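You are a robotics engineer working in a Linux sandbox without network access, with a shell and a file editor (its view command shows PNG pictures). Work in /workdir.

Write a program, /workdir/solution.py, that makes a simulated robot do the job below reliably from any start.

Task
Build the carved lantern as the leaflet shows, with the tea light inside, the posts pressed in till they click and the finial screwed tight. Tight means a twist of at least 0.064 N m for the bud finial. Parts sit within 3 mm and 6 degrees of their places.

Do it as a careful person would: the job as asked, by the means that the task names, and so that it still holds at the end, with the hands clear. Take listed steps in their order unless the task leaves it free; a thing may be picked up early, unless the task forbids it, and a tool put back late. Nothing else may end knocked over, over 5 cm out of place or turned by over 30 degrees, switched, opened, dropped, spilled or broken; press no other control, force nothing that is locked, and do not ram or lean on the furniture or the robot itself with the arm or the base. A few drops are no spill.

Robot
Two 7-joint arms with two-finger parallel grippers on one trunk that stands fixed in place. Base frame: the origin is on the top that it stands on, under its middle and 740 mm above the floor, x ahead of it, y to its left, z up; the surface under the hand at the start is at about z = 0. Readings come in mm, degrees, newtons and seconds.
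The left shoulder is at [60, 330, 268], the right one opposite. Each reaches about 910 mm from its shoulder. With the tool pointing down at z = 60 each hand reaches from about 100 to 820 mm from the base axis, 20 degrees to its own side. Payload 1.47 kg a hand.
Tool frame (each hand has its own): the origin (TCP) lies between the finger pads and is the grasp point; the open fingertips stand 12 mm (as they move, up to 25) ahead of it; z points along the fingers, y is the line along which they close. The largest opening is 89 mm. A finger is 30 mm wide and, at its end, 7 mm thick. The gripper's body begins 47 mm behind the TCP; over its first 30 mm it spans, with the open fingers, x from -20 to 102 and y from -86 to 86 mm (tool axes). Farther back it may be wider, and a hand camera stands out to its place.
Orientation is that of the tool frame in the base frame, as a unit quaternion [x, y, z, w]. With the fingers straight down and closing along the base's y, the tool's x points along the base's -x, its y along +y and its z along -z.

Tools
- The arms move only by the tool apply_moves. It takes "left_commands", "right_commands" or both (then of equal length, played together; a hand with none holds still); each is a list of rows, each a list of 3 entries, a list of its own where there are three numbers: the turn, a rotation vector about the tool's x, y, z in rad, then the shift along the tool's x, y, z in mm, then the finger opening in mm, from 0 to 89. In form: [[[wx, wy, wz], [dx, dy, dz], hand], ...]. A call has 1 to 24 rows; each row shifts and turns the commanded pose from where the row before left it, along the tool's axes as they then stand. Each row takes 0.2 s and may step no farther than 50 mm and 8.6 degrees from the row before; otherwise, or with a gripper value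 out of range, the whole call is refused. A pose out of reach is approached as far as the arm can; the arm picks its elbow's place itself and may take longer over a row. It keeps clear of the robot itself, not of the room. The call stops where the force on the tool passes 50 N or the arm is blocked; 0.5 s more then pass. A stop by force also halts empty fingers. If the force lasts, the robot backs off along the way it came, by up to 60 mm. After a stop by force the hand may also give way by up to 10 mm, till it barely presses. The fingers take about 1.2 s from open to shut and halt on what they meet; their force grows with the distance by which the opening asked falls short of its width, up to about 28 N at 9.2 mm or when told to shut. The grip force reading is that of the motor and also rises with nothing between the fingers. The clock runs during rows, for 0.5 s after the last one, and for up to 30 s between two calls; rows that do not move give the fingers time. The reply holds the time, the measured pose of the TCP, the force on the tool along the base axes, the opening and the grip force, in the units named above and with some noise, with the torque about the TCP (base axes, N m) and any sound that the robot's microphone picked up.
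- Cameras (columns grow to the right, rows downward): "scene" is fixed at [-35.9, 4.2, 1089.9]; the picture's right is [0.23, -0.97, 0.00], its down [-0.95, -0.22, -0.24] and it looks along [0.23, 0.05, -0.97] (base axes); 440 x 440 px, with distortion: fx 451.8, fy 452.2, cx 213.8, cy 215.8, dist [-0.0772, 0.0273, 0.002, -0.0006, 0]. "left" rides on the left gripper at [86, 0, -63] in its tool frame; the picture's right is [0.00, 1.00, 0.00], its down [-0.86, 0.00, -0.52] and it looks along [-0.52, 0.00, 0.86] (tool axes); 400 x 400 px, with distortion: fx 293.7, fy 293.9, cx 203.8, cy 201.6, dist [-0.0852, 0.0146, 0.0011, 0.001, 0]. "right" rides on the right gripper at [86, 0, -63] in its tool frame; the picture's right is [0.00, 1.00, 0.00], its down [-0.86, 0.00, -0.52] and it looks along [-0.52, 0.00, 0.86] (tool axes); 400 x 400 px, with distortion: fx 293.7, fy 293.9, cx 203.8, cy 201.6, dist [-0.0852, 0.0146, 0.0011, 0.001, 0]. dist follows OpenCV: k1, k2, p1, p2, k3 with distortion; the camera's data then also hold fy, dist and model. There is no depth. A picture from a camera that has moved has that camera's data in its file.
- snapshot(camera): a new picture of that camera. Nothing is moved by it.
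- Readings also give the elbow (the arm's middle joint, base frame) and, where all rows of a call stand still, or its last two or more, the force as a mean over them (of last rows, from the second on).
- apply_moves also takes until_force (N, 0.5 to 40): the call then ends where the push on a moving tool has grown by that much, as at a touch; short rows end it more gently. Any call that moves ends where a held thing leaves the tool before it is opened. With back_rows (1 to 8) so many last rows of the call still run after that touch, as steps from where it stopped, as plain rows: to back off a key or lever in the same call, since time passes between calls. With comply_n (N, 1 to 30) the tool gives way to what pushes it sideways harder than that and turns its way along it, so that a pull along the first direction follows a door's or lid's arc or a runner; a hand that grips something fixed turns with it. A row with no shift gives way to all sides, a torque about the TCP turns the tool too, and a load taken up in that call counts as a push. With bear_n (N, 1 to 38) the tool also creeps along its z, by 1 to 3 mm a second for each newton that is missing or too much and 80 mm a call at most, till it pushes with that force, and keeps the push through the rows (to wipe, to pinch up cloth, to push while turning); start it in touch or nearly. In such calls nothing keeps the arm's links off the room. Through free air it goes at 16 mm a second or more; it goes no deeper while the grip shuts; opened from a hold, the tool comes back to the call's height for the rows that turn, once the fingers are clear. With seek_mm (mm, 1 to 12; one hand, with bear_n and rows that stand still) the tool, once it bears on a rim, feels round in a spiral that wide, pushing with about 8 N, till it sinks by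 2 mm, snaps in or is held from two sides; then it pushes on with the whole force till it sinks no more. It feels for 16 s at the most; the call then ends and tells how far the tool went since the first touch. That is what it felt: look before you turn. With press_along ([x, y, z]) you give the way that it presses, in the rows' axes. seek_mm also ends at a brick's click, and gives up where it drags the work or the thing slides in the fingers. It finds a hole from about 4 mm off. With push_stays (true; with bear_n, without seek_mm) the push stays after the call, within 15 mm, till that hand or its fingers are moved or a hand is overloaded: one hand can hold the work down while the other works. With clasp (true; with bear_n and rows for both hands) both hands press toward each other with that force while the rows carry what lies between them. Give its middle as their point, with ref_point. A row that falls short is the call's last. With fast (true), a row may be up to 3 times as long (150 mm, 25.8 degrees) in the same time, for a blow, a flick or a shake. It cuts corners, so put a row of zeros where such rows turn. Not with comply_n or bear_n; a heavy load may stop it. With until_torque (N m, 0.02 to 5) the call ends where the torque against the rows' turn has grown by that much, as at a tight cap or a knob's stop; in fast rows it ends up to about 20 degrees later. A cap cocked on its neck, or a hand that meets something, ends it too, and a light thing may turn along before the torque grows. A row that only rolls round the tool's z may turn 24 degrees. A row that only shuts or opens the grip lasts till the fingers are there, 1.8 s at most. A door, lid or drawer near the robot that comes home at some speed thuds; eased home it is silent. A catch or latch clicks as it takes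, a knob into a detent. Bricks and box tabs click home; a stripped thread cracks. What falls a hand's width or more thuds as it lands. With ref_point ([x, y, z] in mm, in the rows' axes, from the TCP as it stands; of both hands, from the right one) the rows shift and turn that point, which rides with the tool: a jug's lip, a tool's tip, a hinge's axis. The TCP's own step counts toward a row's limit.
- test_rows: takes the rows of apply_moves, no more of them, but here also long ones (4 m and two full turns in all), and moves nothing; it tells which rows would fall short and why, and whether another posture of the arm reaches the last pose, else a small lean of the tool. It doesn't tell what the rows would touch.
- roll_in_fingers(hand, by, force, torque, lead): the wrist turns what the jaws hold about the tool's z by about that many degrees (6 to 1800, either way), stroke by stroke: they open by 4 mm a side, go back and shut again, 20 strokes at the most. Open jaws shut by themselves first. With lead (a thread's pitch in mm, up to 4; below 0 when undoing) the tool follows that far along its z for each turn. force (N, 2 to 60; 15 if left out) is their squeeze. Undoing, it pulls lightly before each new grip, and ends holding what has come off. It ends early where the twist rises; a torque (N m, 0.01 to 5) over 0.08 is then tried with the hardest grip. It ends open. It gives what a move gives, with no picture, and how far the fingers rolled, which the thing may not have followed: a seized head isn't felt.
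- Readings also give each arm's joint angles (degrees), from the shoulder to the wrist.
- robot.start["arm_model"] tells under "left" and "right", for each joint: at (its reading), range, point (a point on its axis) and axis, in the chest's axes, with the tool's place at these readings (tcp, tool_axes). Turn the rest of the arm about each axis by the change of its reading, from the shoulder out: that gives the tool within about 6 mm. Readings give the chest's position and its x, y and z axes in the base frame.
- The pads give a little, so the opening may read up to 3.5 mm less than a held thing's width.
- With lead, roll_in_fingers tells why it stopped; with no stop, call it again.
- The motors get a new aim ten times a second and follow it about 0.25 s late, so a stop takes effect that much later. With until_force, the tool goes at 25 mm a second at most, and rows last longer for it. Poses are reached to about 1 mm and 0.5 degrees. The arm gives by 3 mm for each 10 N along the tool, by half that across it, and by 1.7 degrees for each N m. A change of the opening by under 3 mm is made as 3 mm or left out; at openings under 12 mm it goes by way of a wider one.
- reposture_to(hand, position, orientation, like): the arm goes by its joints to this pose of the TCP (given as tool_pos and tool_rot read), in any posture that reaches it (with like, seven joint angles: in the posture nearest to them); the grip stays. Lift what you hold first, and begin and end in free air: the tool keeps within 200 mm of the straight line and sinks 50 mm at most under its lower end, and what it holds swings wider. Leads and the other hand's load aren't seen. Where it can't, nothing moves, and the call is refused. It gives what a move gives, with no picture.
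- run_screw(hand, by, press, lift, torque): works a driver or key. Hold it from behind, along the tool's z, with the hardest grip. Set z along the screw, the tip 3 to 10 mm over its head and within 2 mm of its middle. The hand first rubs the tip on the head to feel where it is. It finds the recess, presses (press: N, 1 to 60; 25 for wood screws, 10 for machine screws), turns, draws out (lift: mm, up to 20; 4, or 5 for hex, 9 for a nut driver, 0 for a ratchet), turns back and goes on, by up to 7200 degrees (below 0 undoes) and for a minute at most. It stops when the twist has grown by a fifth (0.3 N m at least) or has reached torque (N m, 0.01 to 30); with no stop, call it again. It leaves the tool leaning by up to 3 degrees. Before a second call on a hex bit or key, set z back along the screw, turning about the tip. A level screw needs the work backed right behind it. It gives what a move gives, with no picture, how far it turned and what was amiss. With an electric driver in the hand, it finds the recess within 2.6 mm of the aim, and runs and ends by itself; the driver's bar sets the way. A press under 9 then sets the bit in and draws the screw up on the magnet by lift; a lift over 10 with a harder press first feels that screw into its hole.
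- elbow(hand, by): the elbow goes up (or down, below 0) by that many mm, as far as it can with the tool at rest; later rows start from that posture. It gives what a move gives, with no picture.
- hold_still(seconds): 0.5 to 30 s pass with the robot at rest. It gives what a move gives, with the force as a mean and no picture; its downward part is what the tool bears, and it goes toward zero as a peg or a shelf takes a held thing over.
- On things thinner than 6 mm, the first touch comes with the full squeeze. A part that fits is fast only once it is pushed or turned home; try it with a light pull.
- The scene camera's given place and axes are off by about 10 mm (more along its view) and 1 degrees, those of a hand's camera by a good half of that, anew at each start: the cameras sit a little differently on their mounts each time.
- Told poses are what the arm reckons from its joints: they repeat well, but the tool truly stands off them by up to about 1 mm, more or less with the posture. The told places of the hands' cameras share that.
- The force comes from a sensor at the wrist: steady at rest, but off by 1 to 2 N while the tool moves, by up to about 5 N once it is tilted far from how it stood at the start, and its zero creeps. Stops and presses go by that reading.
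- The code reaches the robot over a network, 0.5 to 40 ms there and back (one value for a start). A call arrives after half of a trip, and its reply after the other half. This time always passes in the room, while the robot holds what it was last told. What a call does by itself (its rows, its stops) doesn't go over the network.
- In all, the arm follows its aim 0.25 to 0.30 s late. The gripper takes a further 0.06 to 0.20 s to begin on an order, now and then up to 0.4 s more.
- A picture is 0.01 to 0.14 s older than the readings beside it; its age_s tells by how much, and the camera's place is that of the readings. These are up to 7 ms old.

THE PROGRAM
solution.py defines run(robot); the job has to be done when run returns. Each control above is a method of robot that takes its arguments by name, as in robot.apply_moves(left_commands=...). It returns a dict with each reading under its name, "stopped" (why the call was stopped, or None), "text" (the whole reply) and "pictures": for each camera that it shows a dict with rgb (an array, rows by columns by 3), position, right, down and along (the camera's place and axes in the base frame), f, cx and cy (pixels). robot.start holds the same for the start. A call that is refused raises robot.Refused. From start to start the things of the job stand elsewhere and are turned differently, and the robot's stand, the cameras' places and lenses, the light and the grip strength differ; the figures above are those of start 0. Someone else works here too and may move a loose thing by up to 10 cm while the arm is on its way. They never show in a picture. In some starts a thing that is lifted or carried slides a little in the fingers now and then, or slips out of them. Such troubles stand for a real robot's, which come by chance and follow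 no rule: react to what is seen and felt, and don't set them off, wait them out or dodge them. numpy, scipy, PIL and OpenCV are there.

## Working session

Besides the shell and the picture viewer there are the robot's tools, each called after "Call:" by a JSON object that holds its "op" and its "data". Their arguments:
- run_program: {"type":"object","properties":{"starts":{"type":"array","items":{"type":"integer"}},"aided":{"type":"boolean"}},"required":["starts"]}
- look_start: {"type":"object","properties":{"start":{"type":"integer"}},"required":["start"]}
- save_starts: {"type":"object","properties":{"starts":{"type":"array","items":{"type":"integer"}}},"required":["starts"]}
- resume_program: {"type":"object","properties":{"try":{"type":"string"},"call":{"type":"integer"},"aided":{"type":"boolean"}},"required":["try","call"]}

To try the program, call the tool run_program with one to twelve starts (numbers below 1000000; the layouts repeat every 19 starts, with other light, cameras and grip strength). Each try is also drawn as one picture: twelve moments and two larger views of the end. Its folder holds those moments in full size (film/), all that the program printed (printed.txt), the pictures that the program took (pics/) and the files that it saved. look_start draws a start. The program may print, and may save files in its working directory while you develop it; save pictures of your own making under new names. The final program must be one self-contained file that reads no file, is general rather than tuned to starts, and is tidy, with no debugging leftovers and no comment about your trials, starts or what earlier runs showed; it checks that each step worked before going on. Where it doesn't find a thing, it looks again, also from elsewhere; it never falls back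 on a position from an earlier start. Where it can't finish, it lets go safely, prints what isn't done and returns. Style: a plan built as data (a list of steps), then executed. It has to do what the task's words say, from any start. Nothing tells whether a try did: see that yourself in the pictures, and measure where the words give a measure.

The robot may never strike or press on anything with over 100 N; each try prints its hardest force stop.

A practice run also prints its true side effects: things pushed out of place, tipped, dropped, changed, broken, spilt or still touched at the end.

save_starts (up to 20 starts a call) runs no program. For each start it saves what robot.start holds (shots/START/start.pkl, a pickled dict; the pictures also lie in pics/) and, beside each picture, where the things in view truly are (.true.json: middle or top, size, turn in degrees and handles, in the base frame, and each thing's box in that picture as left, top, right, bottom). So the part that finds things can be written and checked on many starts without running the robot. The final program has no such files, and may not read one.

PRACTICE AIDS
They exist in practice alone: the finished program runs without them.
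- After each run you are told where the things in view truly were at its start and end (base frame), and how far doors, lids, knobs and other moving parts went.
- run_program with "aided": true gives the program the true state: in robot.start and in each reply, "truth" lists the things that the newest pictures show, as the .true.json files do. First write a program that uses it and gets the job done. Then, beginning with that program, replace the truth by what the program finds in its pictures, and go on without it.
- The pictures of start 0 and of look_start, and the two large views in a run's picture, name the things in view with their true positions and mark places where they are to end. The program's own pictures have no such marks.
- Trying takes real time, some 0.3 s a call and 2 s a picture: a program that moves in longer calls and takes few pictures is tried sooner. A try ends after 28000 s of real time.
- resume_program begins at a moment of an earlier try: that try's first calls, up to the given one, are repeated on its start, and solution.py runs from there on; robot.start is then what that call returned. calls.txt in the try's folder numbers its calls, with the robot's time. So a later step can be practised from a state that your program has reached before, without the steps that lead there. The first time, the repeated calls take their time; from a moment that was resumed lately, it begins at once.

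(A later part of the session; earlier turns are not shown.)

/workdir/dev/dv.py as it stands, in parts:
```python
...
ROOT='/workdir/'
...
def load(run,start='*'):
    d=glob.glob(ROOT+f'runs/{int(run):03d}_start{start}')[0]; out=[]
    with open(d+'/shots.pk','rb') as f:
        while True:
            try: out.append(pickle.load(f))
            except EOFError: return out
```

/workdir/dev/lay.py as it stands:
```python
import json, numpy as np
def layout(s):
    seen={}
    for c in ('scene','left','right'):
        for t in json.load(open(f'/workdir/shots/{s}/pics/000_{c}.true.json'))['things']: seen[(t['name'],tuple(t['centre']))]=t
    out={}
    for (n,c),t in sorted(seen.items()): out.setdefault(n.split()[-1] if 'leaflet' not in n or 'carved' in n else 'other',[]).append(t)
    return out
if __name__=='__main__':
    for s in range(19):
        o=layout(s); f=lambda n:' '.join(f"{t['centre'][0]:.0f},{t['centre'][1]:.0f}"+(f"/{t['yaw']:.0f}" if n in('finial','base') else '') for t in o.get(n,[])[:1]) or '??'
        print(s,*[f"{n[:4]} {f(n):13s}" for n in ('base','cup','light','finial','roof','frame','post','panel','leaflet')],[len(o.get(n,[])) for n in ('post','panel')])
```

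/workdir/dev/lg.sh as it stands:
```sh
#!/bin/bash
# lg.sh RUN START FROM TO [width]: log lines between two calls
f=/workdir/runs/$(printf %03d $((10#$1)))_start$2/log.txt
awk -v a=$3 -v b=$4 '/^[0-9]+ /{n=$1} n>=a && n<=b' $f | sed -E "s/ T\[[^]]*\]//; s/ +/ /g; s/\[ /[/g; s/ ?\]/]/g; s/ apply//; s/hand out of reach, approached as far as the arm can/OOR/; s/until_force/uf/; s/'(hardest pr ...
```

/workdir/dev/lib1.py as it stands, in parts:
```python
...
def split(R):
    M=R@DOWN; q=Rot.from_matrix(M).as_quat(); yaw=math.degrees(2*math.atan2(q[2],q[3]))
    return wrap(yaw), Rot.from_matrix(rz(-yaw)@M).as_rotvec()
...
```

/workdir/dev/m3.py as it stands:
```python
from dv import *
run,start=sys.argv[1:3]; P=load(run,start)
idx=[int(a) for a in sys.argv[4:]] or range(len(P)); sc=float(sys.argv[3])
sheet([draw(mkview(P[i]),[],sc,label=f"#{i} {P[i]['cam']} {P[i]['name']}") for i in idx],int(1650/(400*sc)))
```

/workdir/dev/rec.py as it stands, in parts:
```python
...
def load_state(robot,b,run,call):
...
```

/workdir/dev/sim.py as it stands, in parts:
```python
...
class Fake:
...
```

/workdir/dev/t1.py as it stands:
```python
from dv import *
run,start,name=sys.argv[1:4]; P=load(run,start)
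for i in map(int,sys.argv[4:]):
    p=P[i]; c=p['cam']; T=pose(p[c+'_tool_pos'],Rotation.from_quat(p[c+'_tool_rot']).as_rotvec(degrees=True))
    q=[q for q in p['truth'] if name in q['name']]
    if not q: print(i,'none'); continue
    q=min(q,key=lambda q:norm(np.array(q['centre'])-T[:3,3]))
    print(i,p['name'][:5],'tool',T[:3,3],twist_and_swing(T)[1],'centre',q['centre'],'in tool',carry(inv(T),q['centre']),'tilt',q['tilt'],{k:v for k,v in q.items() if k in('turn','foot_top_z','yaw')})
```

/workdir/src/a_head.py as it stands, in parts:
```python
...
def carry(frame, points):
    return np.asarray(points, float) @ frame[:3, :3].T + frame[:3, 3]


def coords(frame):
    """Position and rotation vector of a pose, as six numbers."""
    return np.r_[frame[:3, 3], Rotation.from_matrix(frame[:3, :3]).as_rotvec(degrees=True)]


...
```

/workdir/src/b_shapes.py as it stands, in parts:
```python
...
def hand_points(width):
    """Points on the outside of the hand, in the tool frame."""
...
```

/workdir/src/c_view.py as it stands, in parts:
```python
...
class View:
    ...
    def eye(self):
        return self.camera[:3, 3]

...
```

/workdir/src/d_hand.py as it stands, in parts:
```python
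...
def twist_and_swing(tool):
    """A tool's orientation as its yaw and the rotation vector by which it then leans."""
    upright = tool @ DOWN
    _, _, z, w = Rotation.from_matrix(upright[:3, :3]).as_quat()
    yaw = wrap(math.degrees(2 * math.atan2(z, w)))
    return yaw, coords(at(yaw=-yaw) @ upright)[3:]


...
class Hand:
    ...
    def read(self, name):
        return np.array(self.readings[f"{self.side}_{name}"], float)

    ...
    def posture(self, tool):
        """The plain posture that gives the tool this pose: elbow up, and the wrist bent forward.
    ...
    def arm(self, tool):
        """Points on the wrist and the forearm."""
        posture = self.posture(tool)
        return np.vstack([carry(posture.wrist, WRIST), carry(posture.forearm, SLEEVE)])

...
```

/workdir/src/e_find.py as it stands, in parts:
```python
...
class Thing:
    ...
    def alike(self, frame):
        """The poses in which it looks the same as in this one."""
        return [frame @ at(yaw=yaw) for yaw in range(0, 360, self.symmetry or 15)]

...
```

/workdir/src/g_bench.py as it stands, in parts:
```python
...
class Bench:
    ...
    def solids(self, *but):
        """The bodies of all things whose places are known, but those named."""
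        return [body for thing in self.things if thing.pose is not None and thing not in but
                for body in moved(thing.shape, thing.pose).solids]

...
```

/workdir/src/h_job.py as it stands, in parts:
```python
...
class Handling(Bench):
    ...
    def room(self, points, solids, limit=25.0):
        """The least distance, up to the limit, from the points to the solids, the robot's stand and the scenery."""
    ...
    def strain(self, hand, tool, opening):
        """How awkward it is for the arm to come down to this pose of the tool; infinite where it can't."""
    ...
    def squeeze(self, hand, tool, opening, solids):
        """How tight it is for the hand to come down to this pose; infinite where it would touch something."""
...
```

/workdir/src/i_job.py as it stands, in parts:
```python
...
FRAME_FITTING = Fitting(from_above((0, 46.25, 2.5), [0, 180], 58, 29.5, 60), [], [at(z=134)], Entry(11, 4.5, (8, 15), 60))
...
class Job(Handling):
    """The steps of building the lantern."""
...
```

```bash
cd /workdir/dev; ./lg.sh 29 25 188 222 190; echo; ./lg.sh 29 29 194 203 190; echo; ./lg.sh 29 29 682 701 190
```

```text
188 r [358.4 -479.8 33.9] y-180.0 [-0.23 0.11] F[0.0, 0.0, 0.4] w41.5 g0.1 J[-4 -1 -23 157 -1 24 -26] el562 
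189 r [357.9 -480.4 89.7] y-180.0 [-0.11 0.11] F[0.3, 0.0, 0.2] w41.5 g0.0 J[-6 -13 -22 155 -8 37 -21] el565 
plan finial right 25.56 [-19. 18. 0. 129. -9. 61. -15.] [5. 41. 0. 105. -46. 82. 150.]
190 r [397.3 -480.2 194.3] y-179.9 [-0.15 -30.13] F[-0.1, -0.2, 0.3] w41.5 g0.1 J[-3 7 -15 114 -8 88 -17] el553 
191 r [396.5 -480.7 78.1] y-180.0 [-0.12 -30.16] F[0.1, -0.1, 0.3] w41.5 g0.0 J[-5 17 -15 122 -6 70 -16] el533 
192 snap right # 39
sight finial follow [0.03 0.74 -0.04 0. 0. 0.04] 0.82 51 | [0.23 1. 0.03 0. 0. 1.3] 0.87 55 
193 r [392.3 -479.1 70.9] y-180.0 [-0.12 -30.16] F[0.0, -0.1, 0.4] w41.5 g0.0 J[-5 17 -15 123 -6 69 -16] el533 
194 r [368.6 -479.2 30.1] y-180.0 [-0.12 -30.16] F[0.1, -0.3, 0.2] w41.5 g0.0 J[-5 19 -15 129 -6 61 -16] el528 {'uf': 5} 
195 snap right # 40
sight finial follow [0.02 0.05 -0.01 0. 0. -0.] 0.04 2 | [-5.15 6.18 0.07 0. 0. -5.97] 0.15 7 
196 r [396.6 -479.2 78.8] y-180.0 [0. -29.8] F[-0.1, 0.1, 0.1] w41.5 g0.1 J[-5 17 -14 122 -6 70 -16] el534 
! c196 s3 get the finial ready: the finial is not where it was
197 r [384.6 -482.9 334.9] y-177.2 [-0.32 -22.37] F[0.1, -0.2, 0.5] w41.5 g0.1 J[-4 -6 -14 104 -9 102 -21] el565 
198 r [301.2 -495.9 369.4] y-158.2 [-0.02 31.19] F[0.1, 0.1, 0.1] w41.5 g0.1 J[-4 -60 -31 140 -4 73 -48] el455 
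199 elbow r [301.5 -496.3 369.9] y-158.3 [0.04 31.07] F[0.3, 0.2, -0.1] w41.5 g0.0 J[-37 -48 -13 139 19 77 -71] el502 {'by': 300} ['right OOR: row 1']
200 r [301.4 -496.9 369.7] y-158.3 [0.04 31.07] F[0.2, 0.0, 0.0] w41.5 g0.1 J[-37 -48 -14 139 19 77 -71] el502 
201 snap right # 41
202 r [316.4 -467.8 369.4] y147.8 [0.1 31.05] F[-0.3, -0.4, 0.1] w41.5 g0.1 J[-56 -67 16 149 24 67 -17] el429 
203 r [327.4 -440.7 370.1] y101.8 [-0.1 31.01] F[0.6, -0.1, 0.9] w41.5 g0.1 J[-76 -75 38 139 24 80 27] el385 
204 elbow r [326.6 -441.1 369.6] y102.0 [-0.07 30.85] F[-0.3, -0.1, 0.0] w41.5 g0.0 J[-20 -49 13 140 -19 77 70] el498 {'by': 300} ['right OOR: row 1']
205 r [326.5 -440.9 369.8] y102.0 [0. 30.76] F[-0.3, -0.1, 0.1] w41.5 g0.0 J[-20 -49 13 140 -19 77 70] el498 
206 snap right # 42
find finial [329.57 -545.46 14.5 -111.2 -28.44 -111.2] 0.95 2.31 0.27
plan finial right 25.61 [-22. 15. 0. 135. -28. 53. -30.] [5. 41. 0. 105. -46. 82. 150.]
207 r [353.4 -474.6 287.5] y151.8 [0.44 2.47] F[0.2, 0.3, 0.4] w41.5 g0.0 J[-3 -34 -18 137 -11 74 13] el539 
208 r [380.6 -517.2 193.9] y-151.6 [-0.09 -30.12] F[0.0, -0.2, 0.1] w41.5 g0.0 J[8 0 -25 124 -22 80 -37] el561 
209 r [380.4 -517.1 78.3] y-151.1 [-0.16 -30.36] F[-0.4, -0.1, 0.2] w41.5 g0.0 J[6 12 -25 131 -20 60 -35] el544 
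210 snap right # 43
sight finial follow [-0.2 0.13 0.04 0. 0. -0.02] 0.61 38 | [-0.28 0.06 0.01 0. 0. -2.68] 0.71 44 
211 r [377.7 -518.8 71.3] y-151.1 [-0.11 -30.14] F[-0.1, -0.4, 0.2] w41.5 g0.0 J[5 13 -25 132 -20 59 -35] el544 
212 r [357.3 -530.9 30.9] y-151.1 [-0.11 -30.14] F[-0.3, -0.3, 0.3] w41.5 g0.0 J[6 17 -28 136 -20 50 -36] el535 {'uf': 5} 
213 snap right # 44
sight finial follow [0.3 -0.63 0.08 0. 0. 0.01] 0.64 32 | [0.1 -0.91 -0.02 0. 0. -1.37] 0.62 31 
214 r [357.1 -530.7 30.8] y-151.6 [-0.09 -30.12] F[-0.2, -0.4, 0.0] w28.8 g28.0 J[6 17 -28 136 -20 51 -35] el535 
215 r [357.3 -530.3 55.5] y-151.6 [-0.09 -30.12] F[-0.1, 0.0, 0.1] w28.8 g28.1 J[6 13 -28 135 -21 55 -36] el543 
216 r [382.1 -522.7 214.8] y-179.7 [-0.15 -12.74] F[-0.1, -0.2, 0.1] w28.8 g27.4 J[4 -9 -30 126 -10 74 -22] el565 
217 r [432.5 -500.9 214.8] y123.9 [-0.5 21.29] F[-0.1, 0.3, 0.2] w28.8 g27.7 J[-10 -22 -9 147 -25 40 53] el559 
218 r [481.1 -470.4 214.9] y66.9 [-0.51 55.63] F[-0.5, -0.2, -0.5] w28.8 g27.5 J[-13 14 20 113 -50 91 138] el540 
219 r [488.2 -466.1 214.8] y59.8 [-0.32 59.86] F[-0.6, -0.5, -0.3] w28.8 g27.9 J[-10 22 19 103 -49 101 142] el520 
220 r [488.6 -465.8 73.5] y59.9 [-0.43 60.09] F[-0.4, -0.5, 0.4] w0.0 g11.5 J[-8 37 15 105 -52 90 154] el472 ['heard: thud', 'stopped in row 5 (right hand): the held thing left the tool; the
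! c220 s3 get the finial ready: the finial slipped out of the fingers
221 snap right # 45
222 r [486.9 -466.7 332.5] y67.9 [-0.05 58.66] F[-0.4, -0.3, 0.2] w0.0 g22.5 J[-6 9 15 102 -51 104 126] el549 

194 r [439.9 -80.7 31.] y-19.8 [-0.08 -29.89] F[0.1, -0.3, 0.3] w42.4 g0.0 J[-1 21 41 137 -80 38 -54] el528 {'uf': 5} 
195 snap right # 37
sight finial follow [-0.11 -0.05 -0.01 0. 0. 0.] 0.7 37 | [-0.1 -0.05 0.02 0. 0. 0.18] 0.75 41 SHIFT
196 r [439.8 -80.7 31.1] y-19.8 [-0.08 -29.89] F[0.0, -0.4, 0.3] w28.8 g28.1 J[-1 20 41 137 -80 38 -54] el529 
197 r [439.3 -80.9 55.7] y-19.8 [-0.08 -29.89] F[0.2, -0.4, -0.2] w28.8 g28.0 J[-3 15 43 138 -73 37 -59] el540 
198 r [450. -36.4 214.7] y-49.0 [0.13 -14.97] F[0.2, -0.3, 0.1] w28.8 g27.8 J[-3 7 48 114 -22 64 -76] el555 
199 r [458.1 59.3 215.3] y-107.8 [0.07 15.31] F[0.2, -0.7, 0.1] w28.8 g27.6 J[0 11 44 114 -1 45 -29] el548 
200 r [447. 162.3 214.1] y-165.4 [-0.02 45.32] F[0.3, -0.6, 0.0] w28.8 g27.2 J[41 16 18 112 -69 37 95] el536 
201 r [434.8 213.8 214.3] y165.0 [-0.29 60.13] F[0.3, -0.4, -0.2] w28.8 g27.7 J[62 38 16 83 -73 79 118] el468 
202 r [433.3 214.1 80.9] y165.0 [0.09 60.02] F[-0.1, -0.6, -0.5] w0.0 g20.6 J[62 51 15 82 -78 75 129] el414 ['heard: thud', 'stopped in row 5 (right hand): the held thing left the tool; the 
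! c202 s3 get the finial ready: the finial slipped out of the fingers
203 snap right # 38

682 l [466. 566.9 315.6] y-149.7 [-0.03 -0.11] F[-0.5, 0.6, 0.1] w55.2 g0.0 J[-63 -2 32 105 1 77 -1] el563 
683 l [508.9 329.2 309.7] y179.9 [-0.23 -0.11] F[-0.6, 0.3, -0.3] w55.2 g0.1 J[-52 -9 48 110 7 76 -6] el563 
684 l [510.2 329. 95.1] y179.9 [0.11 -0.11] F[-0.2, 0.8, 0.4] w55.2 g0.1 J[-49 12 49 131 -14 42 10] el547 
685 snap left # 111
sight finial follow [-0.3 -0.41 0.07 0. 0. 0.] 0.71 49 | [-0.41 -0.46 0.05 0. 0. 0.] 0.72 50 
686 l [509.6 329.9 86.3] y-180.0 [0.11 -0.11] F[-0.5, 0.5, 0.2] w55.2 g0.0 J[-48 13 48 132 -15 41 11] el545 
687 l [510.1 329.6 34.2] y-180.0 [0.11 -0.] F[-0.5, 0.7, 0.3] w55.2 g0.0 J[-42 22 41 132 -25 34 18] el526 {'uf': 5} 
688 snap left # 112
sight finial follow [-0. -0.46 0.01 0. 0. 0.] 0.7 54 | [0.03 -0.47 0.01 0. 0. 0.] 0.7 54 
689 l [510.1 329.4 34.4] y-180.0 [0.23 0.46] F[-0.5, 0.6, 0.3] w28.4 g28.1 J[-42 21 41 132 -25 33 18] el526 
690 l [510.6 329.8 59.7] y-180.0 [0.23 0.46] F[-0.4, 0.6, 0.1] w28.4 g28.8 J[-45 17 44 132 -20 36 15] el536 
691 l [489.7 247.5 293.9] y168.4 [-0.16 0.44] F[-0.5, 0.6, 0.2] w0.0 g7.8 J[-46 -14 52 115 11 74 -10] el560 ['heard: thud', 'stopped in row 8 (left hand): the held thing left the tool; the c
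! c691 s21 screw the finial on: the finial slipped out of the fingers
692 snap left # 113
693 l [471.8 283.5 363.3] y119.0 [-0.63 31.01] F[-1.0, 0.4, 1.5] w0.0 g21.5 J[-29 -25 16 125 38 74 -84] el555 
694 l [471.8 283.5 363.3] y119.2 [-0.13 30.7] F[-0.9, 0.2, 1.4] w0.0 g21.7 J[-29 -25 17 124 38 74 -83] el555 
695 snap left # 114
696 l [463.7 250.9 363.3] y173.1 [-0.24 30.9] F[-1.1, 0.1, 0.6] w0.0 g21.6 J[-40 -49 37 136 40 58 -26] el493 
697 elbow l [464. 251. 363.2] y173.0 [-0.27 30.9] F[-0.9, 0.2, 0.6] w0.0 g21.3 J[-13 -39 20 138 17 48 -9] el527 {'by': 300} ['left OOR: row 1']
698 l [454.8 224.9 363.2] y-140.7 [0.19 31.22] F[-0.3, 1.0, -0.4] w0.0 g21.3 J[-36 -44 47 128 9 62 45] el504 
699 elbow l [454.9 224. 363.6] y-140.8 [0.11 31.1] F[-0.2, 0.7, -0.2] w0.0 g21.9 J[-2 -28 25 127 -17 64 66] el548 {'by': 300} ['left OOR: row 1']
700 l [454.9 224.1 363.4] y-140.8 [0.16 31.24] F[-0.2, 0.7, -0.3] w0.0 g21.8 J[-2 -29 25 127 -17 64 66] el548 
701 snap left # 115
find finial [713.87 260.32 14.5 11.51 -89.46 11.51] 0.92 2.12 0.67
! c701 s21 screw the finial on: there is no way to carry the finial
! c701 s21 screw the finial on: there is no way to carry the finial
! c701 s21 screw the finial on: there is no way to carry the finial
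! c701 s21 screw the finial on: there is no way to carry the finial
! c701 s21 screw the finial on: there is no way to carry the finial
! c701 s21 screw the finial on: there is no way to carry the finial
STOPPED c701 s21 screw the finial on: there is no way to carry the finial
```

```bash
cd /workdir/dev; cat sim.py; cat k10.py | head -30; ls ../runs/029_start25/ | tr '\n' ' '
```

```text
import os; os.environ['OPENBLAS_NUM_THREADS']='1'
from dv import *
from lay import layout
import pickle
class Fake:
    Refused=Exception
    def __init__(s,st): s.start=pickle.load(open(f'/workdir/shots/{st}/start.pkl','rb'))
    def test_rows(s,**k): return {'text':''}
class Sim(Job):
    def park(s,h): h.aim=h.home
    def note(s,h,T,op,what,but):
        so=s.solids(but); s.log.append(f"{what}{h.side[0].upper()}{s.room(carry(T,hand_points(round(op))),so,99):.0f}"+(f'({h.posture(T).span:.0f})' if not 170<h.posture(T).span<560 else '')+('*' if lean_of(T@DOWN)>5 else ''))
    def take(s,h,t,g):
        h.aim=t.pose@g.pose; s.note(h,h.aim,g.opening,t.name.split()[-1][:3],t)
        if not t.racked: s.spots.append(t.pose[:2,3])
        h.load,h.hold,h.held=t,g,inv(g.pose); t.pose=None; t.racked=False
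    def set_down(s,h,goal): h.aim=goal@h.hold.pose; s.note(h,h.aim,h.hold.opening,'>',h.load); h.load.pose=goal; h.load.racked=bool(h.load.rack) and lean_of(goal)<45; h.load=None
    def offer(s,h,sup,seat,f): h.aim=sup[0].pose@seat@h.hold.pose; s.note(h,h.aim,h.hold.width+16,'>',h.load); return 0
    def fit(s,t,f,a=0):
        h,seat,_=s.bring(t,f,s.lantern); s.join(h.load,seat); h.load=None
    def click(s): pass
    def locate(s,*a): pass
    def tighten(s): pass
    def screw_on(s): s.bring([s.finial],FINIAL_FITTING,[s.roof])
    def survey(s): pass
def make(st):
    j=Sim(Fake(st)); j.log=[]; o=layout(st); P=lambda t,z=0,d=0: at(*t['centre'][:2],z,t['yaw']+d)
    j.base.pose=P(o['base'][0]); j.cup.pose=P(o['cup'][0]); j.light.pose=P(o['light'][0]) if 'light' in o else at(88,31)
    j.frame.pose=P(o['frame'][0]); j.roof.pose=P(o['roof'][0]); j.finial.pose=P(o['finial'][0])@j.finial.rests[0]
    for r,sh,ps,z,n in ((j.post_rack,POST_RACK,j.posts,6,'post'),(j.panel_rack,PANEL_RACK,j.panels,4,'panel')):
        r.pose=at(*np.mean([t['centre'][:2] for t in o[n]],0)); r.shape=sh
        for p,sl in zip(ps,RACK_SLOTS): p.pose,p.racked=r.pose@at(sl,0,z),True
        j.slots[r]=[at(sl,0,z) for sl in RACK_SLOTS]
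    c=o['leaflet'][0]['centre'] if 'leaflet' in o else (633,-230)
    j.scenery=solid([(c[0]-98+x,c[1]+y,z) for x,z in LEAFLET_SECTION for y in (-212,212)]).solids+block((170,450),(j.post_rack.pose[1,3]+310,900),(0,28)).solids
    x0,y0=j.post_rack.pose[:2,3]; j.scenery+=block((min(717,x0+391),2000),(-2000,2000),(0,2000)).solids+solid([(x0+52+x,y0-1020+y,z) for x,z in LEAFLET_SECTION for y in (-212,212)]).solids+block((50,x0),(y0-1200,y0-810),(0,28)).solids
    ymat=j.post_rack.pose[1,3]+270
    for q in CELLS[::10,::10].reshape(-1,2):
        if abs(q[0]-340)<190 and abs(q[1])<520 and q[1]<ymat-50 and j.room(np.array([[*q,3.]]),j.solids(),99)>55: j.spots.append(q)
    return j
if __name__=='__main__':
    import io,contextlib
    for st in map(int,sys.argv[1:]) if sys.argv[1:] else range(19):
        j=make(st); t0=time.time(); bad=[]
        with contextlib.redirect_stdout(io.StringIO()):
            for step in make_plan(j):
                if os.environ.get('LATE') and 'ready' in step.text: continue
                try: step.action(*step.arguments)
                except Failed as e: j.log.append('FAIL:'+str(e)[-8:])
        print(st,f'{time.time()-t0:.0f}s',' '.join(j.log).replace(' >','>'),flush=True)
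from sim import *
import io,contextlib
st=int(sys.argv[1]); j=make(st); name=sys.argv[2]
for step in make_plan(j):
    try:
        with contextlib.redirect_stdout(io.StringIO()): step.action(*step.arguments)
    except Failed as e:
        print(step.text,e); break
t=getattr(j,name); F=globals()[name.upper().rstrip('S')+'_FITTING']
ts=[q for q in t if q.seat is None] if isinstance(t,list) else [t]
for t in ts:
  print(coords(t.pose).round())
  for h in j.hands:
   for g in F.grips+F.spare:
    for f in t.alike(t.pose):
        T=f@g.pose
        if T[2,2]<-0.45 and abs(T[2,1])>0.01:
            p=h.posture(T); so=j.solids(t); pts=carry(T,hand_points(round(g.opening)))
            if pts[:,2].min()<0.8 or p.span>680: continue
            print(h.side[0],np.round(twist_and_swing(T)[0]),twist_and_swing(T)[1][:2].round(),p.joints[4:].round(),round(p.span),'up',[(round(q.span),*q.joints[4:].round()) for q in (h.posture(h.raised(T,z)) for z in (T[2,3]+70,HIGH))][1],round(j.strain(h,T,g.opening),1),'hand',round(j.room(pts,so)),'arm',round(j.room(h.arm(T),so)),'sq',round(j.squeeze(h,T,g.opening,so),1))
calls.txt film film.png log.txt pics printed.txt shots.pk solution.py state_122.pk state_144.pk state_170.pk state_233.pk state_268.pk state_274.pk state_275.pk state_297.pk state_303.pk state_304.pk state_326.pk state_332.pk state_333.pk state_355.pk state_361.pk state_384.pk state_421.pk state_445.pk state_484.pk 
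```

```bash
cd /workdir/dev; cat > t2.py <<'E'
from dv import *
import collections
c=collections.Counter()
for d in sorted(glob.glob(ROOT+'runs/029_*')):
    P=load(29,d.split('start')[1]); s=[]
    for p in P:
        for q in p['truth'] or []:
            if 'finial' in q['name'] and q['centre'][2]<18:
                k=(tuple(q['centre']),q['tilt'],tuple(q['foot_top_z']))
                if k not in s: s.append(k)
    print(d[-2:],s[:6])
E
python3 t2.py
```

```text
24 [((361.0, -66.0, 15.0), 90, (0.0, 29.0)), ((180.0, 210.0, 15.0), 90, (-1.0, 30.0)), ((181.0, 210.0, 14.0), 90, (-2.0, 31.0))]
25 [((119.0, 94.0, 15.0), 90, (0.0, 29.0)), ((360.0, -480.0, 15.0), 90, (-3.0, 32.0)), ((359.0, -485.0, 15.0), 90, (-3.0, 32.0)), ((349.0, -535.0, 14.0), 90, (-2.0, 31.0))]
27 [((431.0, 217.0, 15.0), 90, (0.0, 29.0))]
29 [((448.0, -83.0, 15.0), 90, (0.0, 29.0)), ((365.0, 180.0, 15.0), 90, (-4.0, 33.0)), ((382.0, 167.0, 14.0), 90, (-5.0, 34.0)), ((638.0, 242.0, 17.0), 114, (-11.0, 45.0)), ((691.0, 254.0, 15.0), 82, (-5.0, 34.0))]
30 [((470.0, 189.0, 15.0), 90, (0.0, 29.0)), ((420.0, -12.0, 15.0), 90, (0.0, 29.0)), ((421.0, -10.0, 14.0), 90, (-2.0, 31.0))]
31 [((447.0, 333.0, 15.0), 90, (0.0, 29.0))]
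38 [((364.0, 318.0, 15.0), 90, (0.0, 29.0)), ((389.0, 390.0, 15.0), 82, (-5.0, 35.0)), ((391.0, 390.0, 14.0), 90, (-2.0, 31.0))]
39 [((528.0, 303.0, 15.0), 90, (0.0, 29.0)), ((512.0, 393.0, 15.0), 83, (-4.0, 34.0)), ((514.0, 394.0, 14.0), 90, (-2.0, 31.0))]
42 [((437.0, 109.0, 15.0), 90, (0.0, 29.0)), ((181.0, 90.0, 15.0), 90, (0.0, 29.0)), ((183.0, 90.0, 14.0), 90, (-2.0, 31.0))]
45 [((433.0, 254.0, 15.0), 90, (0.0, 29.0)), ((330.0, -510.0, 15.0), 90, (0.0, 29.0)), ((330.0, -508.0, 14.0), 90, (-2.0, 31.0))]
47 [((166.0, 2.0, 15.0), 90, (0.0, 29.0))]
54 [((487.0, 99.0, 15.0), 90, (0.0, 29.0))]
```

```bash
cd /workdir/dev; cat > ls.py <<'E'
from sim import *
exec(open('/workdir/dev/rec.py').read())
def state(run,start,call):
    f=Fake(0); f._last={}; j=Job(f); load_state(f,j,f'{int(run):03d}_start{start}',call); return j
def why(j,t,F,rough=False):
  print(t.name,coords(t.pose).round())
  for h in j.hands:
   for g in F.grips+F.spare:
    for f in t.alike(t.pose):
        T=f@g.pose; s=j.strain(h,T,g.opening)
        if s<1e9:
            so=j.solids(t); pts=carry(T,hand_points(round(g.opening)))
            print(h.side[0],np.round(twist_and_swing(T)[0]),twist_and_swing(T)[1][:2].round(),h.posture(T).joints[4:].round(),round(s,1),'hand',round(j.room(pts,so)),'arm',round(j.room(h.arm(T),so)),'sq',round(j.squeeze(h,T,g.opening,so),1))
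def scen(j):
    for b in j.scenery:
        from scipy.optimize import linprog
        r=[[linprog(s*np.eye(3)[k],A_ub=b[:,:3],b_ub=-b[:,3],bounds=(None,None)).x[k] for s in (1,-1)] for k in range(3)]
        print(np.round(r).astype(int).tolist())
E
cat > t3.py <<'E'
from ls import *
j=state(29,25,484); scen(j); why(j,j.frame,FRAME_FITTING); print(coords(j.finial.pose))
E
python3 t3.py; ./lg.sh 29 25 484 484
```

```text
[[699, 2000], [-2000, 2000], [0, 2000]]
[[171, 372], [588, 651], [0, 28]]
[[207, 237], [474, 504], [0, 28]]
[[207, 240], [531, 567], [0, 28]]
[[273, 303], [471, 504], [0, 28]]
[[273, 303], [534, 567], [0, 28]]
[[339, 369], [471, 504], [0, 28]]
[[336, 369], [531, 567], [0, 28]]
[[360, 507], [-366, -222], [0, 28]]
[[402, 435], [474, 507], [0, 28]]
[[402, 435], [534, 567], [0, 28]]
[[487, 687], [-191, 230], [0, 268]]
[[487, 687], [589, 665], [0, 268]]
[[603, 633], [198, 231], [0, 28]]
top frame [270.  11.   0.   0.   0.  54.]
l 54.0 [ 0. -0.] [ -0.  23. -66.] 0.3 hand -12 arm 25 sq inf
l 144.0 [-0. -0.] [-3. 26. 30.] 0.3 hand -12 arm 25 sq inf
l -126.0 [-0. -0.] [ -2.  28. 111.] 1.1 hand -12 arm 25 sq inf
l 54.0 [  0. -15.] [-24.  36. -39.] 2.3 hand -13 arm 25 sq inf
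l 144.0 [ -0. -15.] [ 8. 47. 18.] 2.5 hand -13 arm 25 sq inf
l -126.0 [ -0. -15.] [33. 27. 75.] 2.7 hand -13 arm 25 sq inf
l 54.0 [-0. 15.] [  38.   22. -105.] 3.1 hand -13 arm 25 sq inf
l 144.0 [ 0. 15.] [-43.   9.  66.] 2.7 hand -13 arm 25 sq inf
l -126.0 [ 0. 15.] [-24.  40. 135.] 4.2 hand -13 arm 25 sq inf
l -126.0 [-0. -0.] [ -0.  23. 114.] 1.0 hand -12 arm 25 sq inf
l -36.0 [ 0. -0.] [  -3.   26. -150.] 2.8 hand -12 arm 25 sq inf
l 54.0 [ 0. -0.] [ -2.  28. -69.] 0.5 hand -12 arm 25 sq inf
l 144.0 [ 0. -0.] [-1. 24. 15.] 0.2 hand -12 arm 25 sq inf
l -126.0 [ -0. -15.] [38. 22. 75.] 2.6 hand -13 arm 25 sq inf
l -36.0 [  0. -15.] [ -43.    9. -114.] 3.4 hand -13 arm 25 sq inf
l 54.0 [  0. -15.] [-24.  40. -45.] 2.6 hand -13 arm 25 sq inf
l 144.0 [  0. -15.] [ 4. 46.  9.] 2.3 hand -13 arm 25 sq inf
l -126.0 [ 0. 15.] [-24.  36. 141.] 4.2 hand -13 arm 25 sq inf
l 54.0 [-0. 15.] [  33.   27. -105.] 3.1 hand -13 arm 25 sq inf
l 144.0 [-0. 15.] [-44.   3.  51.] 2.7 hand -13 arm 25 sq inf
r 144.0 [-0. -0.] [ 2. 24. 93.] 0.6 hand -12 arm 25 sq inf
r -126.0 [-0. -0.] [ 1. 26. -3.] 0.3 hand -12 arm 25 sq inf
r -36.0 [-0. -0.] [  1.  30. -87.] 0.8 hand -12 arm 25 sq inf
r 144.0 [ -0. -15.] [36. 29. 57.] 2.5 hand -13 arm 25 sq inf
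r -126.0 [ -0. -15.] [ 0. 49. -3.] 2.5 hand -13 arm 25 sq inf
r -36.0 [  0. -15.] [-25.  37. -60.] 2.7 hand -13 arm 25 sq inf
r 144.0 [ 0. 15.] [-29.  32. 126.] 3.6 hand -13 arm 25 sq inf
r -126.0 [ 0. 15.] [ 12.   2. -12.] 2.1 hand -13 arm 25 sq inf
r -36.0 [-0. 15.] [  29.   34. -117.] 3.5 hand -13 arm 25 sq inf
r -126.0 [-0. -0.] [ 2. 27.  9.] 0.3 hand -12 arm 25 sq inf
r -36.0 [ 0. -0.] [  2.  24. -87.] 0.5 hand -12 arm 25 sq inf
r 144.0 [ 0. -0.] [ 1. 30. 93.] 0.8 hand -12 arm 25 sq inf
r -126.0 [ -0. -15.] [ 4. 49.  6.] 2.5 hand -13 arm 25 sq inf
r -36.0 [  0. -15.] [-29.  32. -54.] 2.4 hand -13 arm 25 sq inf
r 144.0 [  0. -15.] [29. 34. 63.] 2.7 hand -13 arm 25 sq inf
r -126.0 [ 0. 15.] [-26.   4.  33.] 2.3 hand -13 arm 25 sq inf
r -36.0 [-0. 15.] [  36.   29. -123.] 3.6 hand -13 arm 25 sq inf
r 144.0 [-0. 15.] [-25.  37. 120.] 3.6 hand -13 arm 25 sq inf
[ 479.72 -482.07    0.      0.      0.      0.  ]
484 l [243.6 -17.9 175.8] y144.8 [0.04 0.25] F[-0.4, -0.5, -0.1] w22.1 g0.0 J[58 -11 4 138 1 53 26] el566 
== state 484 next 19
===== 19 put the top frame on the posts
! c484 s19 put the top frame on t: there is no way to carry the top frame
! c484 s19 put the top frame on t: there is no way to carry the top frame
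! c484 s19 put the top frame on t: there is no way to carry the top frame
! c484 s19 put the top frame on t: there is no way to carry the top frame
! c484 s19 put the top frame on t: there is no way to carry the top frame
! c484 s19 put the top frame on t: there is no way to carry the top frame
! c484 s19 put the top frame on t: there is no way to carry the top frame
STOPPED c484 s19 put the top frame on t: there is no way to carry the top frame
```

```bash
cd /workdir/dev; grep -h "^find" ../runs/029_start25/log.txt | head -14; for n in "top frame" base roof cup "tea light" finial; do echo "$n: $(grep -h "^find $n" ../runs/026_*/log.txt ../runs/029_*/log.txt | sed -E 's/.*\] //' | tr '\n' '|')"; done; python3 m3.py 29 25 1.0 0 1 2 3 4 5 6 7
```

```text
find base [272.68  17.77   0.     0.     0.    54.95] 0.98 3.09 0.0
find post rack [309.55 158.01   0.     0.     0.     0.35] 0.63 0.52 0.0
find panel rack [ 311.92 -141.82    0.      0.      0.      0.36] 0.7 0.74 0.26
find top frame [269.79  10.92   0.     0.     0.    54.31] 0.95 2.31 2.1
find roof [253.36 346.99   0.     0.     0.    52.23] 0.78 1.09 0.0
find post rack [309.21 161.07   0.     0.     0.    -0.07] 0.66 0.93 0.0
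find panel rack [ 308.91 -139.69    0.      0.      0.     -0.11] 0.75 0.93 0.34
find cup [415.91  43.53   0.     0.     0.     0.  ] 0.99 3.68 0.0
find tea light [451.78 -67.04   0.     0.     0.     0.  ] 0.95 3.95 0.0
find finial [102.45 111.24  14.5  100.41 -42.26 100.41] 0.92 2.77 0.13
find finial [ 329.57 -545.46   14.5  -111.2   -28.44 -111.2 ] 0.95 2.31 0.27
find finial [ 479.72 -482.07    0.      0.      0.      0.  ] 0.94 2.28 0.0
top frame: 0.93 2.32 0.0|0.92 2.13 0.0|0.95 2.4 0.0|0.99 2.31 0.52|0.98 2.49 0.0|0.97 3.63 0.0|0.93 2.21 0.0|0.87 2.12 0.0|1.0 2.61 0.0|1.0 2.61 0.0|0.97 1.76 0.0|0.98 4.01 0.0|0.98 2.49 0.0|0.95 2.31 2.1|0.94 2.08 0.0|0.99 2.68 0.31|0.97 2.26 0.0|1.0 2.68 0.0|0.97 2.56 0.0|0.98 3.62 0.0|0.94 2.35 0.0|0.95 2.73 0.0|0.99 2.77 0.0|0.99 2.71 0.0|1.0 2.91 0.0|0.94 1.57 0.0|
base: 0.9 2.32 0.0|0.93 2.73 0.0|0.91 3.07 0.0|0.88 1.54 0.0|0.95 2.85 0.0|0.96 2.55 0.0|0.97 3.4 0.0|0.98 3.01 0.0|0.99 2.98 0.0|0.95 2.78 0.0|1.0 3.28 0.0|0.95 3.37 0.0|0.96 3.6 0.0|0.93 2.2 0.25|0.98 3.09 0.0|0.96 2.9 0.0|0.79 1.02 0.0|0.75 1.19 0.0|0.95 2.51 0.0|0.95 2.95 0.0|0.98 4.44 0.0|0.67 0.69 0.15|0.98 3.04 0.0|0.9 2.71 0.19|0.98 4.09 0.0|
roof: 0.93 2.2 0.14|0.8 1.6 0.14|0.77 1.06 0.0|0.79 0.91 0.0|0.87 1.5 0.0|0.88 3.01 0.0|0.89 1.7 0.0|0.89 2.02 0.0|0.82 1.88 0.2|0.9 2.11 0.14|0.9 2.03 0.0|0.87 2.51 0.0|0.92 2.14 0.0|0.83 1.68 0.0|0.78 1.09 0.0|0.92 2.93 0.0|0.74 1.06 0.0|0.79 1.14 0.0|0.88 2.06 0.0|0.87 1.58 0.0|0.82 1.23 0.0|0.88 1.95 0.0|0.92 2.21 0.0|0.92 2.25 0.0|0.77 1.25 0.0|0.92 3.2 0.0|0.52 0.15 0.13|0.86 1.55 0.22|
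cup: 0.93 2.95 0.0|0.79 1.13 0.0|0.88 2.64 0.0|0.85 1.54 0.0|0.88 1.63 0.0|0.88 3.39 0.0|0.89 3.06 0.0|0.91 2.97 0.0|0.9 3.49 0.0|0.98 4.05 0.0|1.0 4.36 0.0|0.86 1.93 0.0|0.9 2.02 0.0|0.93 4.1 0.0|0.93 4.18 0.0|0.85 2.37 0.0|0.99 3.68 0.0|0.94 4.04 0.0|0.91 1.9 0.0|0.84 2.22 0.0|0.92 2.36 0.0|0.93 3.75 0.0|0.99 3.71 0.0|0.84 1.76 0.0|0.92 3.25 0.0|0.87 2.08 0.0|0.92 3.67 0.0|
tea light: 0.96 2.95 0.0|0.96 3.68 0.0|0.89 2.98 0.0|0.93 2.04 0.0|0.95 2.36 0.0|0.95 4.37 0.0|0.95 3.16 0.0|0.91 2.07 0.0|0.96 3.61 0.0|0.96 3.94 0.0|0.83 1.4 0.0|0.96 3.76 0.0|0.95 3.37 0.0|0.95 2.19 0.0|0.94 3.73 0.0|0.95 3.95 0.0|0.91 1.87 0.0|0.88 2.19 0.0|0.97 4.07 0.0|0.97 2.76 0.0|0.95 3.99 0.0|0.97 3.44 0.0|0.95 3.35 0.0|0.97 3.83 0.0|0.9 3.05 0.0|0.96 2.86 0.0|
finial: 0.95 3.74 0.45|0.95 3.97 0.47|0.94 2.95 0.17|0.9 1.75 0.35|0.96 4.01 0.0|0.93 2.0 0.21|0.69 0.55 0.27|0.6 0.38 0.28|0.67 0.57 0.23|0.6 0.37 0.33|0.62 0.41 0.25|0.62 0.42 0.34|0.62 0.46 0.23|0.6 0.4 0.35|0.92 2.0 0.28|0.81 1.28 0.55|0.94 2.6 0.32|0.96 4.81 0.0|0.9 1.93 0.18|0.88 2.11 0.4|0.84 1.48 0.0|0.96 3.88 0.3|0.92 2.77 0.13|0.95 2.31 0.27|0.94 2.28 0.0|0.95 4.6 0.28|0.94 4.24 0.36|0.93 1.96 0.5|0.92 2.12 0.67|0.96 3.76 0.0|0.96 2.58 0.0|0.92 1.84 0.2|1.0 2.93 0.29|0.93 2.09 0.28|0.97 2.59 0.32|0.97 4.88 0.39|0.93 3.68 0.34|0.89 1.62 0.15|0.97 3.14 0.33|
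```

View /workdir/out/a.png

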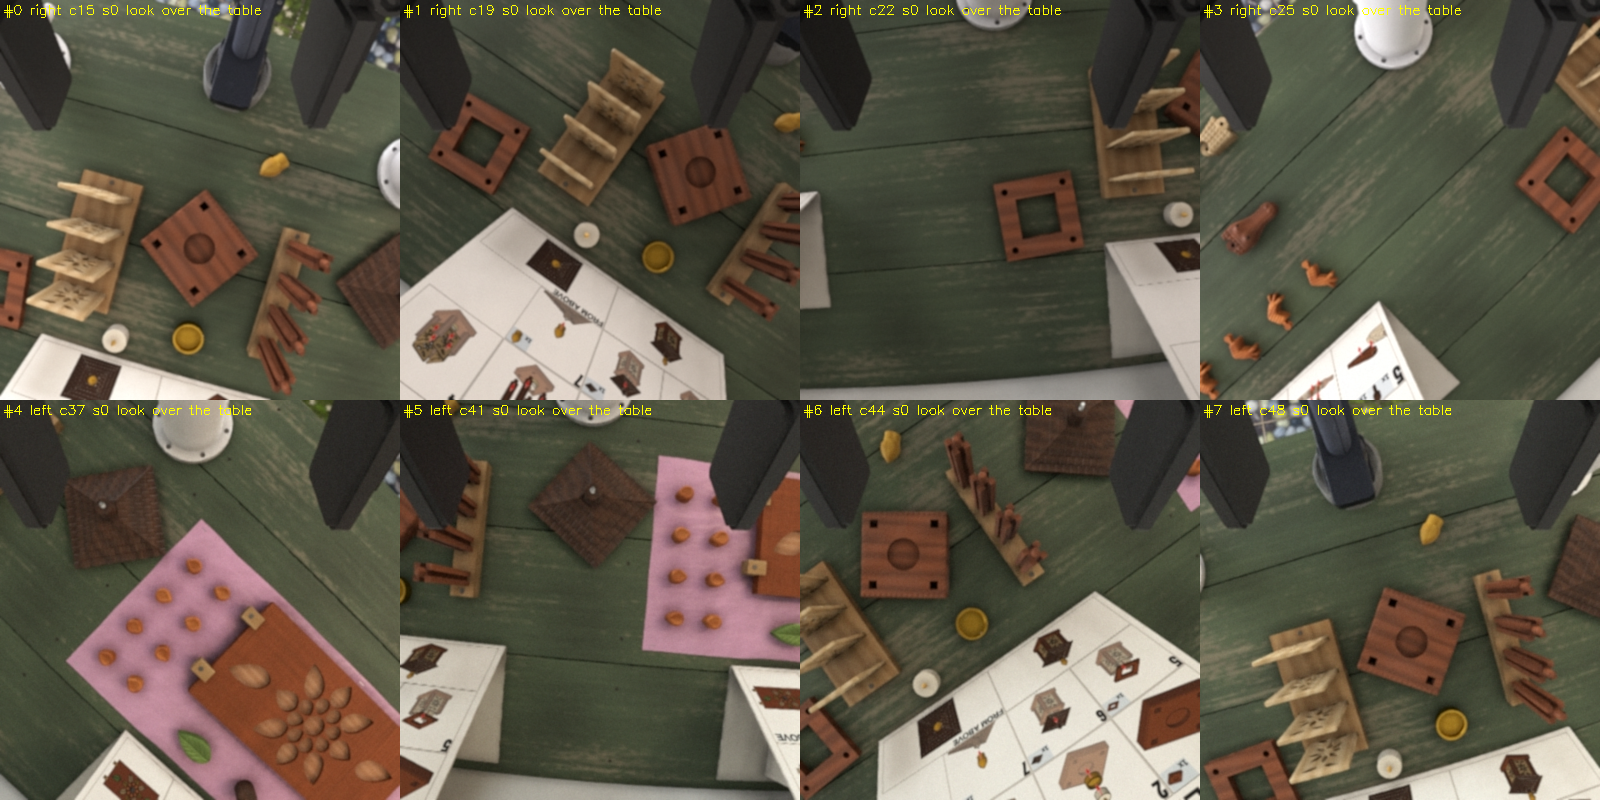

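```bash
cd /workdir/dev; ./lg.sh 29 29 526 533 170; ./lg.sh 29 29 574 612 170; python3 - <<'E'
from dv import *
P=load(29,29)
print([(i,p['call']) for i,p in enumerate(P) if 520<p['call']<622])
E
```

```text
526 snap left # 89
sight top frame follow [0.43 -0.79 0. 0. 0. -0.12] 0.86 250 | [0.52 -0.99 0.08 0. 0. -0.09] 0.94 274 SHIFT
527 l [225.3 -318.2 80.] y169.0 [0.05 -14.89] F[-0.2, 1.2, -0.1] w58.4 g0.0 J[49 67 50 52 -32 80 74] el350 
528 l [212.3 -315.1 29.3] y169.0 [0.05 -14.89] F[-0.1, 1.1, 0.0] w58.4 g0.1 J[48 69 49 58 -33 73 76] el340 {'uf': 5} 
529 snap left # 90
sight top frame follow [-0.58 0.19 0.1 0. 0. -0.08] 0.85 154 | [-0.65 0.23 0.06 0. 0. -0.12] 0.84 152 
530 l [212. -315.2 29.2] y169.0 [0.05 -14.89] F[-0.3, 1.5, 0.1] w28.8 g27.6 J[48 69 49 58 -33 73 76] el339 
531 l [211.2 -317. 56.8] y169.0 [0.14 -14.65] F[-0.5, 0.8, 0.2] w30.0 g0.1 J[49 67 49 58 -32 76 76] el351 
532 l [211.4 -314.1 73.9] y169.0 [0.16 -14.88] F[0.1, 1.3, -0.2] w0.0 g20.4 J[48 65 50 58 -31 77 76] el360 ['stopped in row 1 (left hand): the held thing left the tool; t
! c532 s19 put the top frame on t: the top frame slipped out of the fingers
533 snap left # 91
574 snap left # 94
sight top frame follow [0.51 -0.62 -0.01 0. 0. -0.17] 0.86 249 | [0.58 -0.74 0.06 0. 0. -0.17] 0.93 267 SHIFT
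575 l [225.9 -317.5 80.1] y168.3 [0.13 -14.77] F[-0.3, 1.0, -0.2] w58.4 g0.0 J[50 66 48 52 -30 80 73] el354 
576 l [212.1 -314.6 29.6] y168.3 [0.13 -14.77] F[-0.1, 1.1, -0.1] w58.4 g0.1 J[48 69 49 58 -33 74 75] el340 {'uf': 5} 
577 snap left # 95
sight top frame follow [-0.5 -0.02 0.06 0. 0. 0.04] 0.88 159 | [-0.56 -0.01 0.02 0. 0. 0.03] 0.88 159 
578 l [212.8 -314.8 30.] y168.2 [0.06 -15.13] F[0.1, 1.7, 0.3] w28.8 g28.0 J[48 69 49 58 -33 74 74] el339 
579 l [212.9 -314.5 52.6] y168.5 [-0.51 -14.49] F[-0.2, 0.1, -6.6] w28.8 g27.5 J[49 67 49 57 -32 76 75] el349 
580 l [249.6 -229.4 218.6] y144.3 [0.14 -15.04] F[-0.1, 1.1, -1.7] w29.2 g28.2 J[37 49 58 64 -28 95 51] el438 
581 elbow l [249.1 -229.9 219.] y144.3 [0.14 -15.04] F[-0.3, 1.3, -1.7] w29.2 g28.2 J[68 37 -1 65 8 91 31] el470 {'by': 300} ['left OOR: row 1']
582 l [294.6 -34.4 217.8] y80.1 [0.41 -15.05] F[0.4, 0.8, -1.8] w29.2 g27.7 J[59 3 3 114 -9 76 -35] el558 
583 l [293.2 12.7 218.1] y64.4 [0.17 -15.05] F[-0.3, 0.7, -1.5] w29.2 g27.1 J[58 -7 3 126 -13 71 -50] el565 
584 l [293.1 12.3 216.] y63.9 [0.07 -15.08] F[-0.2, 0.7, -1.4] w29.2 g28.1 J[58 -7 3 126 -13 70 -50] el565 
585 snap left # 96
load follow [0.22 0.02 0.02 -0.01 0.01 -0.04] 0.2 32 | [-5.86 0.02 -5.78 0.02 17.48 -0.04] 0.44 49 SHIFT
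sight base follow [-0.65 0.5 0.04 0. 0. 0.3] 0.63 403 | [-0.59 0.75 -0. 0. 0. 0.6] 0.68 439 SHIFT
586 l [267.5 -39.3 192.5] y64.7 [0.02 -32.72] F[0.4, 1.1, -1.9] w29.2 g27.7 J[64 12 9 109 -23 85 -34] el544 
offer (0, 0)
587 l [267.5 -39. 177.5] y64.7 [0.26 -33.03] F[0.0, 1.0, -1.8] w28.8 g27.3 J[64 13 9 110 -23 84 -34] el542 {'uf': 4} ['TOUCH']
588 snap left # 97
load follow [-0.1 0.06 -0.04 0. -0.09 -0.] 0.21 24 | [-1.1 0.1 8.09 0.01 2.81 0.03] 0.64 75 SHIFT
589 l [267.4 -39.8 175.7] y64.9 [0.11 -32.98] F[-0.7, 1.9, 4.5] w28.8 g27.6 J[64 13 9 110 -24 83 -33] el541 {'uf': 8} 
590 l [267.3 -39.7 175.6] y64.9 [0.05 -33.08] F[0.0, 1.2, -0.7] w45.2 g0.0 J[64 13 9 110 -24 83 -33] el541 
591 l [253.5 -68.2 222.9] y64.8 [-0.04 -32.6] F[0.1, 1.4, -0.8] w45.2 g0.1 J[66 15 11 100 -22 92 -34] el538 
592 snap left # 98
rise top frame follow [-0.1 0. 0.29 0. 0. 0.09] 0.22 63 | [-0.18 0.44 12.67 0. 0. -0.01] 0.48 134 SHIFT
RISE top frame 12.67
! c592 s19 put the top frame on t: the top frame is not seated
plan top frame left 0.59 [68. -20. 0. 146. -1. 54. -45.] [68. -19. 0. 148. -1. 51. -45.]
593 l [187. 7.8 233.9] y64.7 [-0. -0.] F[-0.5, 0.6, 0.1] w58.4 g0.0 J[62 -24 6 140 3 65 -49] el556 
594 l [187.3 7.6 234.] y64.7 [0.19 -0.12] F[0.0, 0.5, 0.0] w58.4 g0.0 J[62 -24 6 139 3 65 -49] el557 
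595 snap left # 99
sight top frame follow [0.07 0.27 -0.02 0. 0. 0.04] 0.51 145 | [1.39 3.14 -0.05 0. 0. 0.07] 0.89 254 SHIFT
596 l [188.3 11. 226.9] y65.3 [0.1 -0.06] F[-0.6, 0.5, 0.1] w58.4 g0.0 J[62 -24 6 141 3 64 -49] el556 
597 l [188.5 11.4 174.2] y65.3 [0.1 -0.06] F[-0.5, 0.5, 0.5] w58.4 g0.0 J[61 -21 6 147 3 54 -49] el560 {'uf': 5} 
598 snap left # 100
sight top frame follow [-0.19 -0.1 -0.17 0. 0. 0.02] 0.69 124 | [-0.22 -0.19 -0.16 0. 0. -0.01] 0.67 121 
599 l [188.5 11.7 173.8] y64.9 [0.1 -0.06] F[-0.5, 0.4, 0.5] w28.8 g27.5 J[62 -21 6 147 3 54 -49] el560 
600 l [188.4 11.9 199.] y64.9 [0.25 -0.03] F[-0.5, 0.6, -1.0] w28.8 g27.7 J[61 -23 6 144 3 59 -50] el558 
601 l [213.1 63.3 213.7] y64.9 [0.25 -0.03] F[-0.2, 0.6, -1.1] w28.8 g27.9 J[60 -32 0 148 0 64 -55] el545 
602 l [212.8 63.5 197.2] y64.9 [0.25 -0.03] F[-0.4, 0.5, -1.1] w28.8 g28.3 J[60 -30 0 150 0 60 -55] el547 
603 snap left # 101
load follow [-0.05 0.04 0.17 -0.03 0.09 0.08] 0.67 108 | [-0.24 0.04 0.22 0.01 0.45 0.05] 0.69 109 
sight base follow [-0.2 -0.05 0.02 0. 0. -0.2] 0.63 262 | [-0.07 0.29 0.01 0. 0. -0.77] 0.65 269 
604 l [187.2 8.3 197.4] y64.8 [-0.22 -0.13] F[-0.4, 0.4, -1.0] w28.8 g27.7 J[63 -22 6 144 2 58 -48] el559 
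offer (0, 0)
605 l [187.6 8.5 173.8] y64.8 [-0.22 -0.13] F[-0.7, 0.6, -1.1] w28.8 g27.8 J[62 -20 6 147 2 54 -48] el561 {'uf': 4} 
606 l [187. 8.4 162.9] y64.7 [-0.06 -0.1] F[-0.5, 0.4, -0.4] w28.8 g27.9 J[62 -19 6 148 2 52 -49] el562 {'uf': 3} 
607 l [187. 8.2 162.8] y64.7 [-0.16 -0.04] F[-0.4, 1.0, 0.5] w28.8 g28.1 J[62 -19 6 148 2 52 -49] el562 {'uf': 8} ['TOUCH']
608 l [187.2 9.2 163.1] y64.7 [-0.16 -0.04] F[-0.4, 0.4, 0.1] w45.2 g0.0 J[62 -19 6 148 2 52 -49] el562 
609 l [187.2 8.7 222.7] y64.7 [-0.16 -0.04] F[-0.6, 0.5, 0.0] w45.2 g0.0 J[62 -24 6 141 2 63 -49] el557 
610 snap left # 102
rise top frame follow [0.22 0.02 0.83 0. 0. -0.1] 0.87 249 | [0.12 0.08 1.11 0. 0. -0.07] 0.9 258 
RISE top frame 0.82
611 l [187.2 8.6 222.9] y64.7 [-0.06 -0.1] F[-0.6, 0.5, 0.0] w45.2 g0.0 J[62 -24 6 141 2 63 -49] el557 
== state 611 next 20
===== 20 put the roof on the frame
plan roof left 5.78 [2. -33. 0. 173. 3. 55. 15.] [54. -13. 0. 133. 15. 65. 69.]
612 l [270. 147.2 211.5] y120.7 [0. -6.72] F[-0.4, 0.6, -0.2] w55.2 g0.1 J[42 -32 1 148 -2 71 -16] el544 
[(89, 526), (90, 529), (91, 533), (92, 548), (93, 555), (94, 574), (95, 577), (96, 585), (97, 588), (98, 592), (99, 595), (100, 598), (101, 603), (102, 610), (103, 616), (104, 619)]
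```

```bash
cd /workdir/dev; python3 m3.py 29 29 1.0 89 90 91 95 96 97 98 99; python3 t1.py 29 29 frame 90 91 95 96 97 98
```

```text
90 c529  tool [ 212.3 -315.1   29.3] [  0.05 -14.89   0.  ] centre [196.0, -359.0, 7.0] in tool [-1.64 46.18 23.55] tilt 0 {'yaw': -11.0, 'foot_top_z': [0.0, 14.0]}
91 c533  tool [ 211.4 -314.1   73.9] [  0.16 -14.88   0.  ] centre [197.0, -359.0, 7.0] in tool [11.81 46.63 66.22] tilt 0 {'yaw': -12.0, 'foot_top_z': [0.0, 14.0]}
95 c577  tool [ 212.1 -314.6   29.6] [  0.13 -14.77   0.  ] centre [197.0, -359.0, 7.0] in tool [ 0.17 46.49 23.43] tilt 0 {'yaw': -12.0, 'foot_top_z': [0.0, 14.0]}
96 c585  tool [293.1  12.3 216. ] [  0.07 -15.08   0.  ] centre [253.0, 38.0, 190.0] in tool [ 1.48 47.28 26.59] tilt 23 {'yaw': -116.0, 'foot_top_z': [159.0, 221.0]}
97 c588  tool [267.5 -39.  177.5] [  0.26 -33.03   0.  ] centre [231.0, -7.0, 156.0] in tool [ 0.61 46.57 25.49] tilt 3 {'yaw': -115.0, 'foot_top_z': [145.0, 166.0]}
98 c592  tool [253.5 -68.2 222.9] [ -0.04 -32.6   -0.  ] centre [231.0, -8.0, 152.0] in tool [ 0.37 46.05 83.88] tilt 0 {'yaw': -115.0, 'foot_top_z': [145.0, 159.0]}
```

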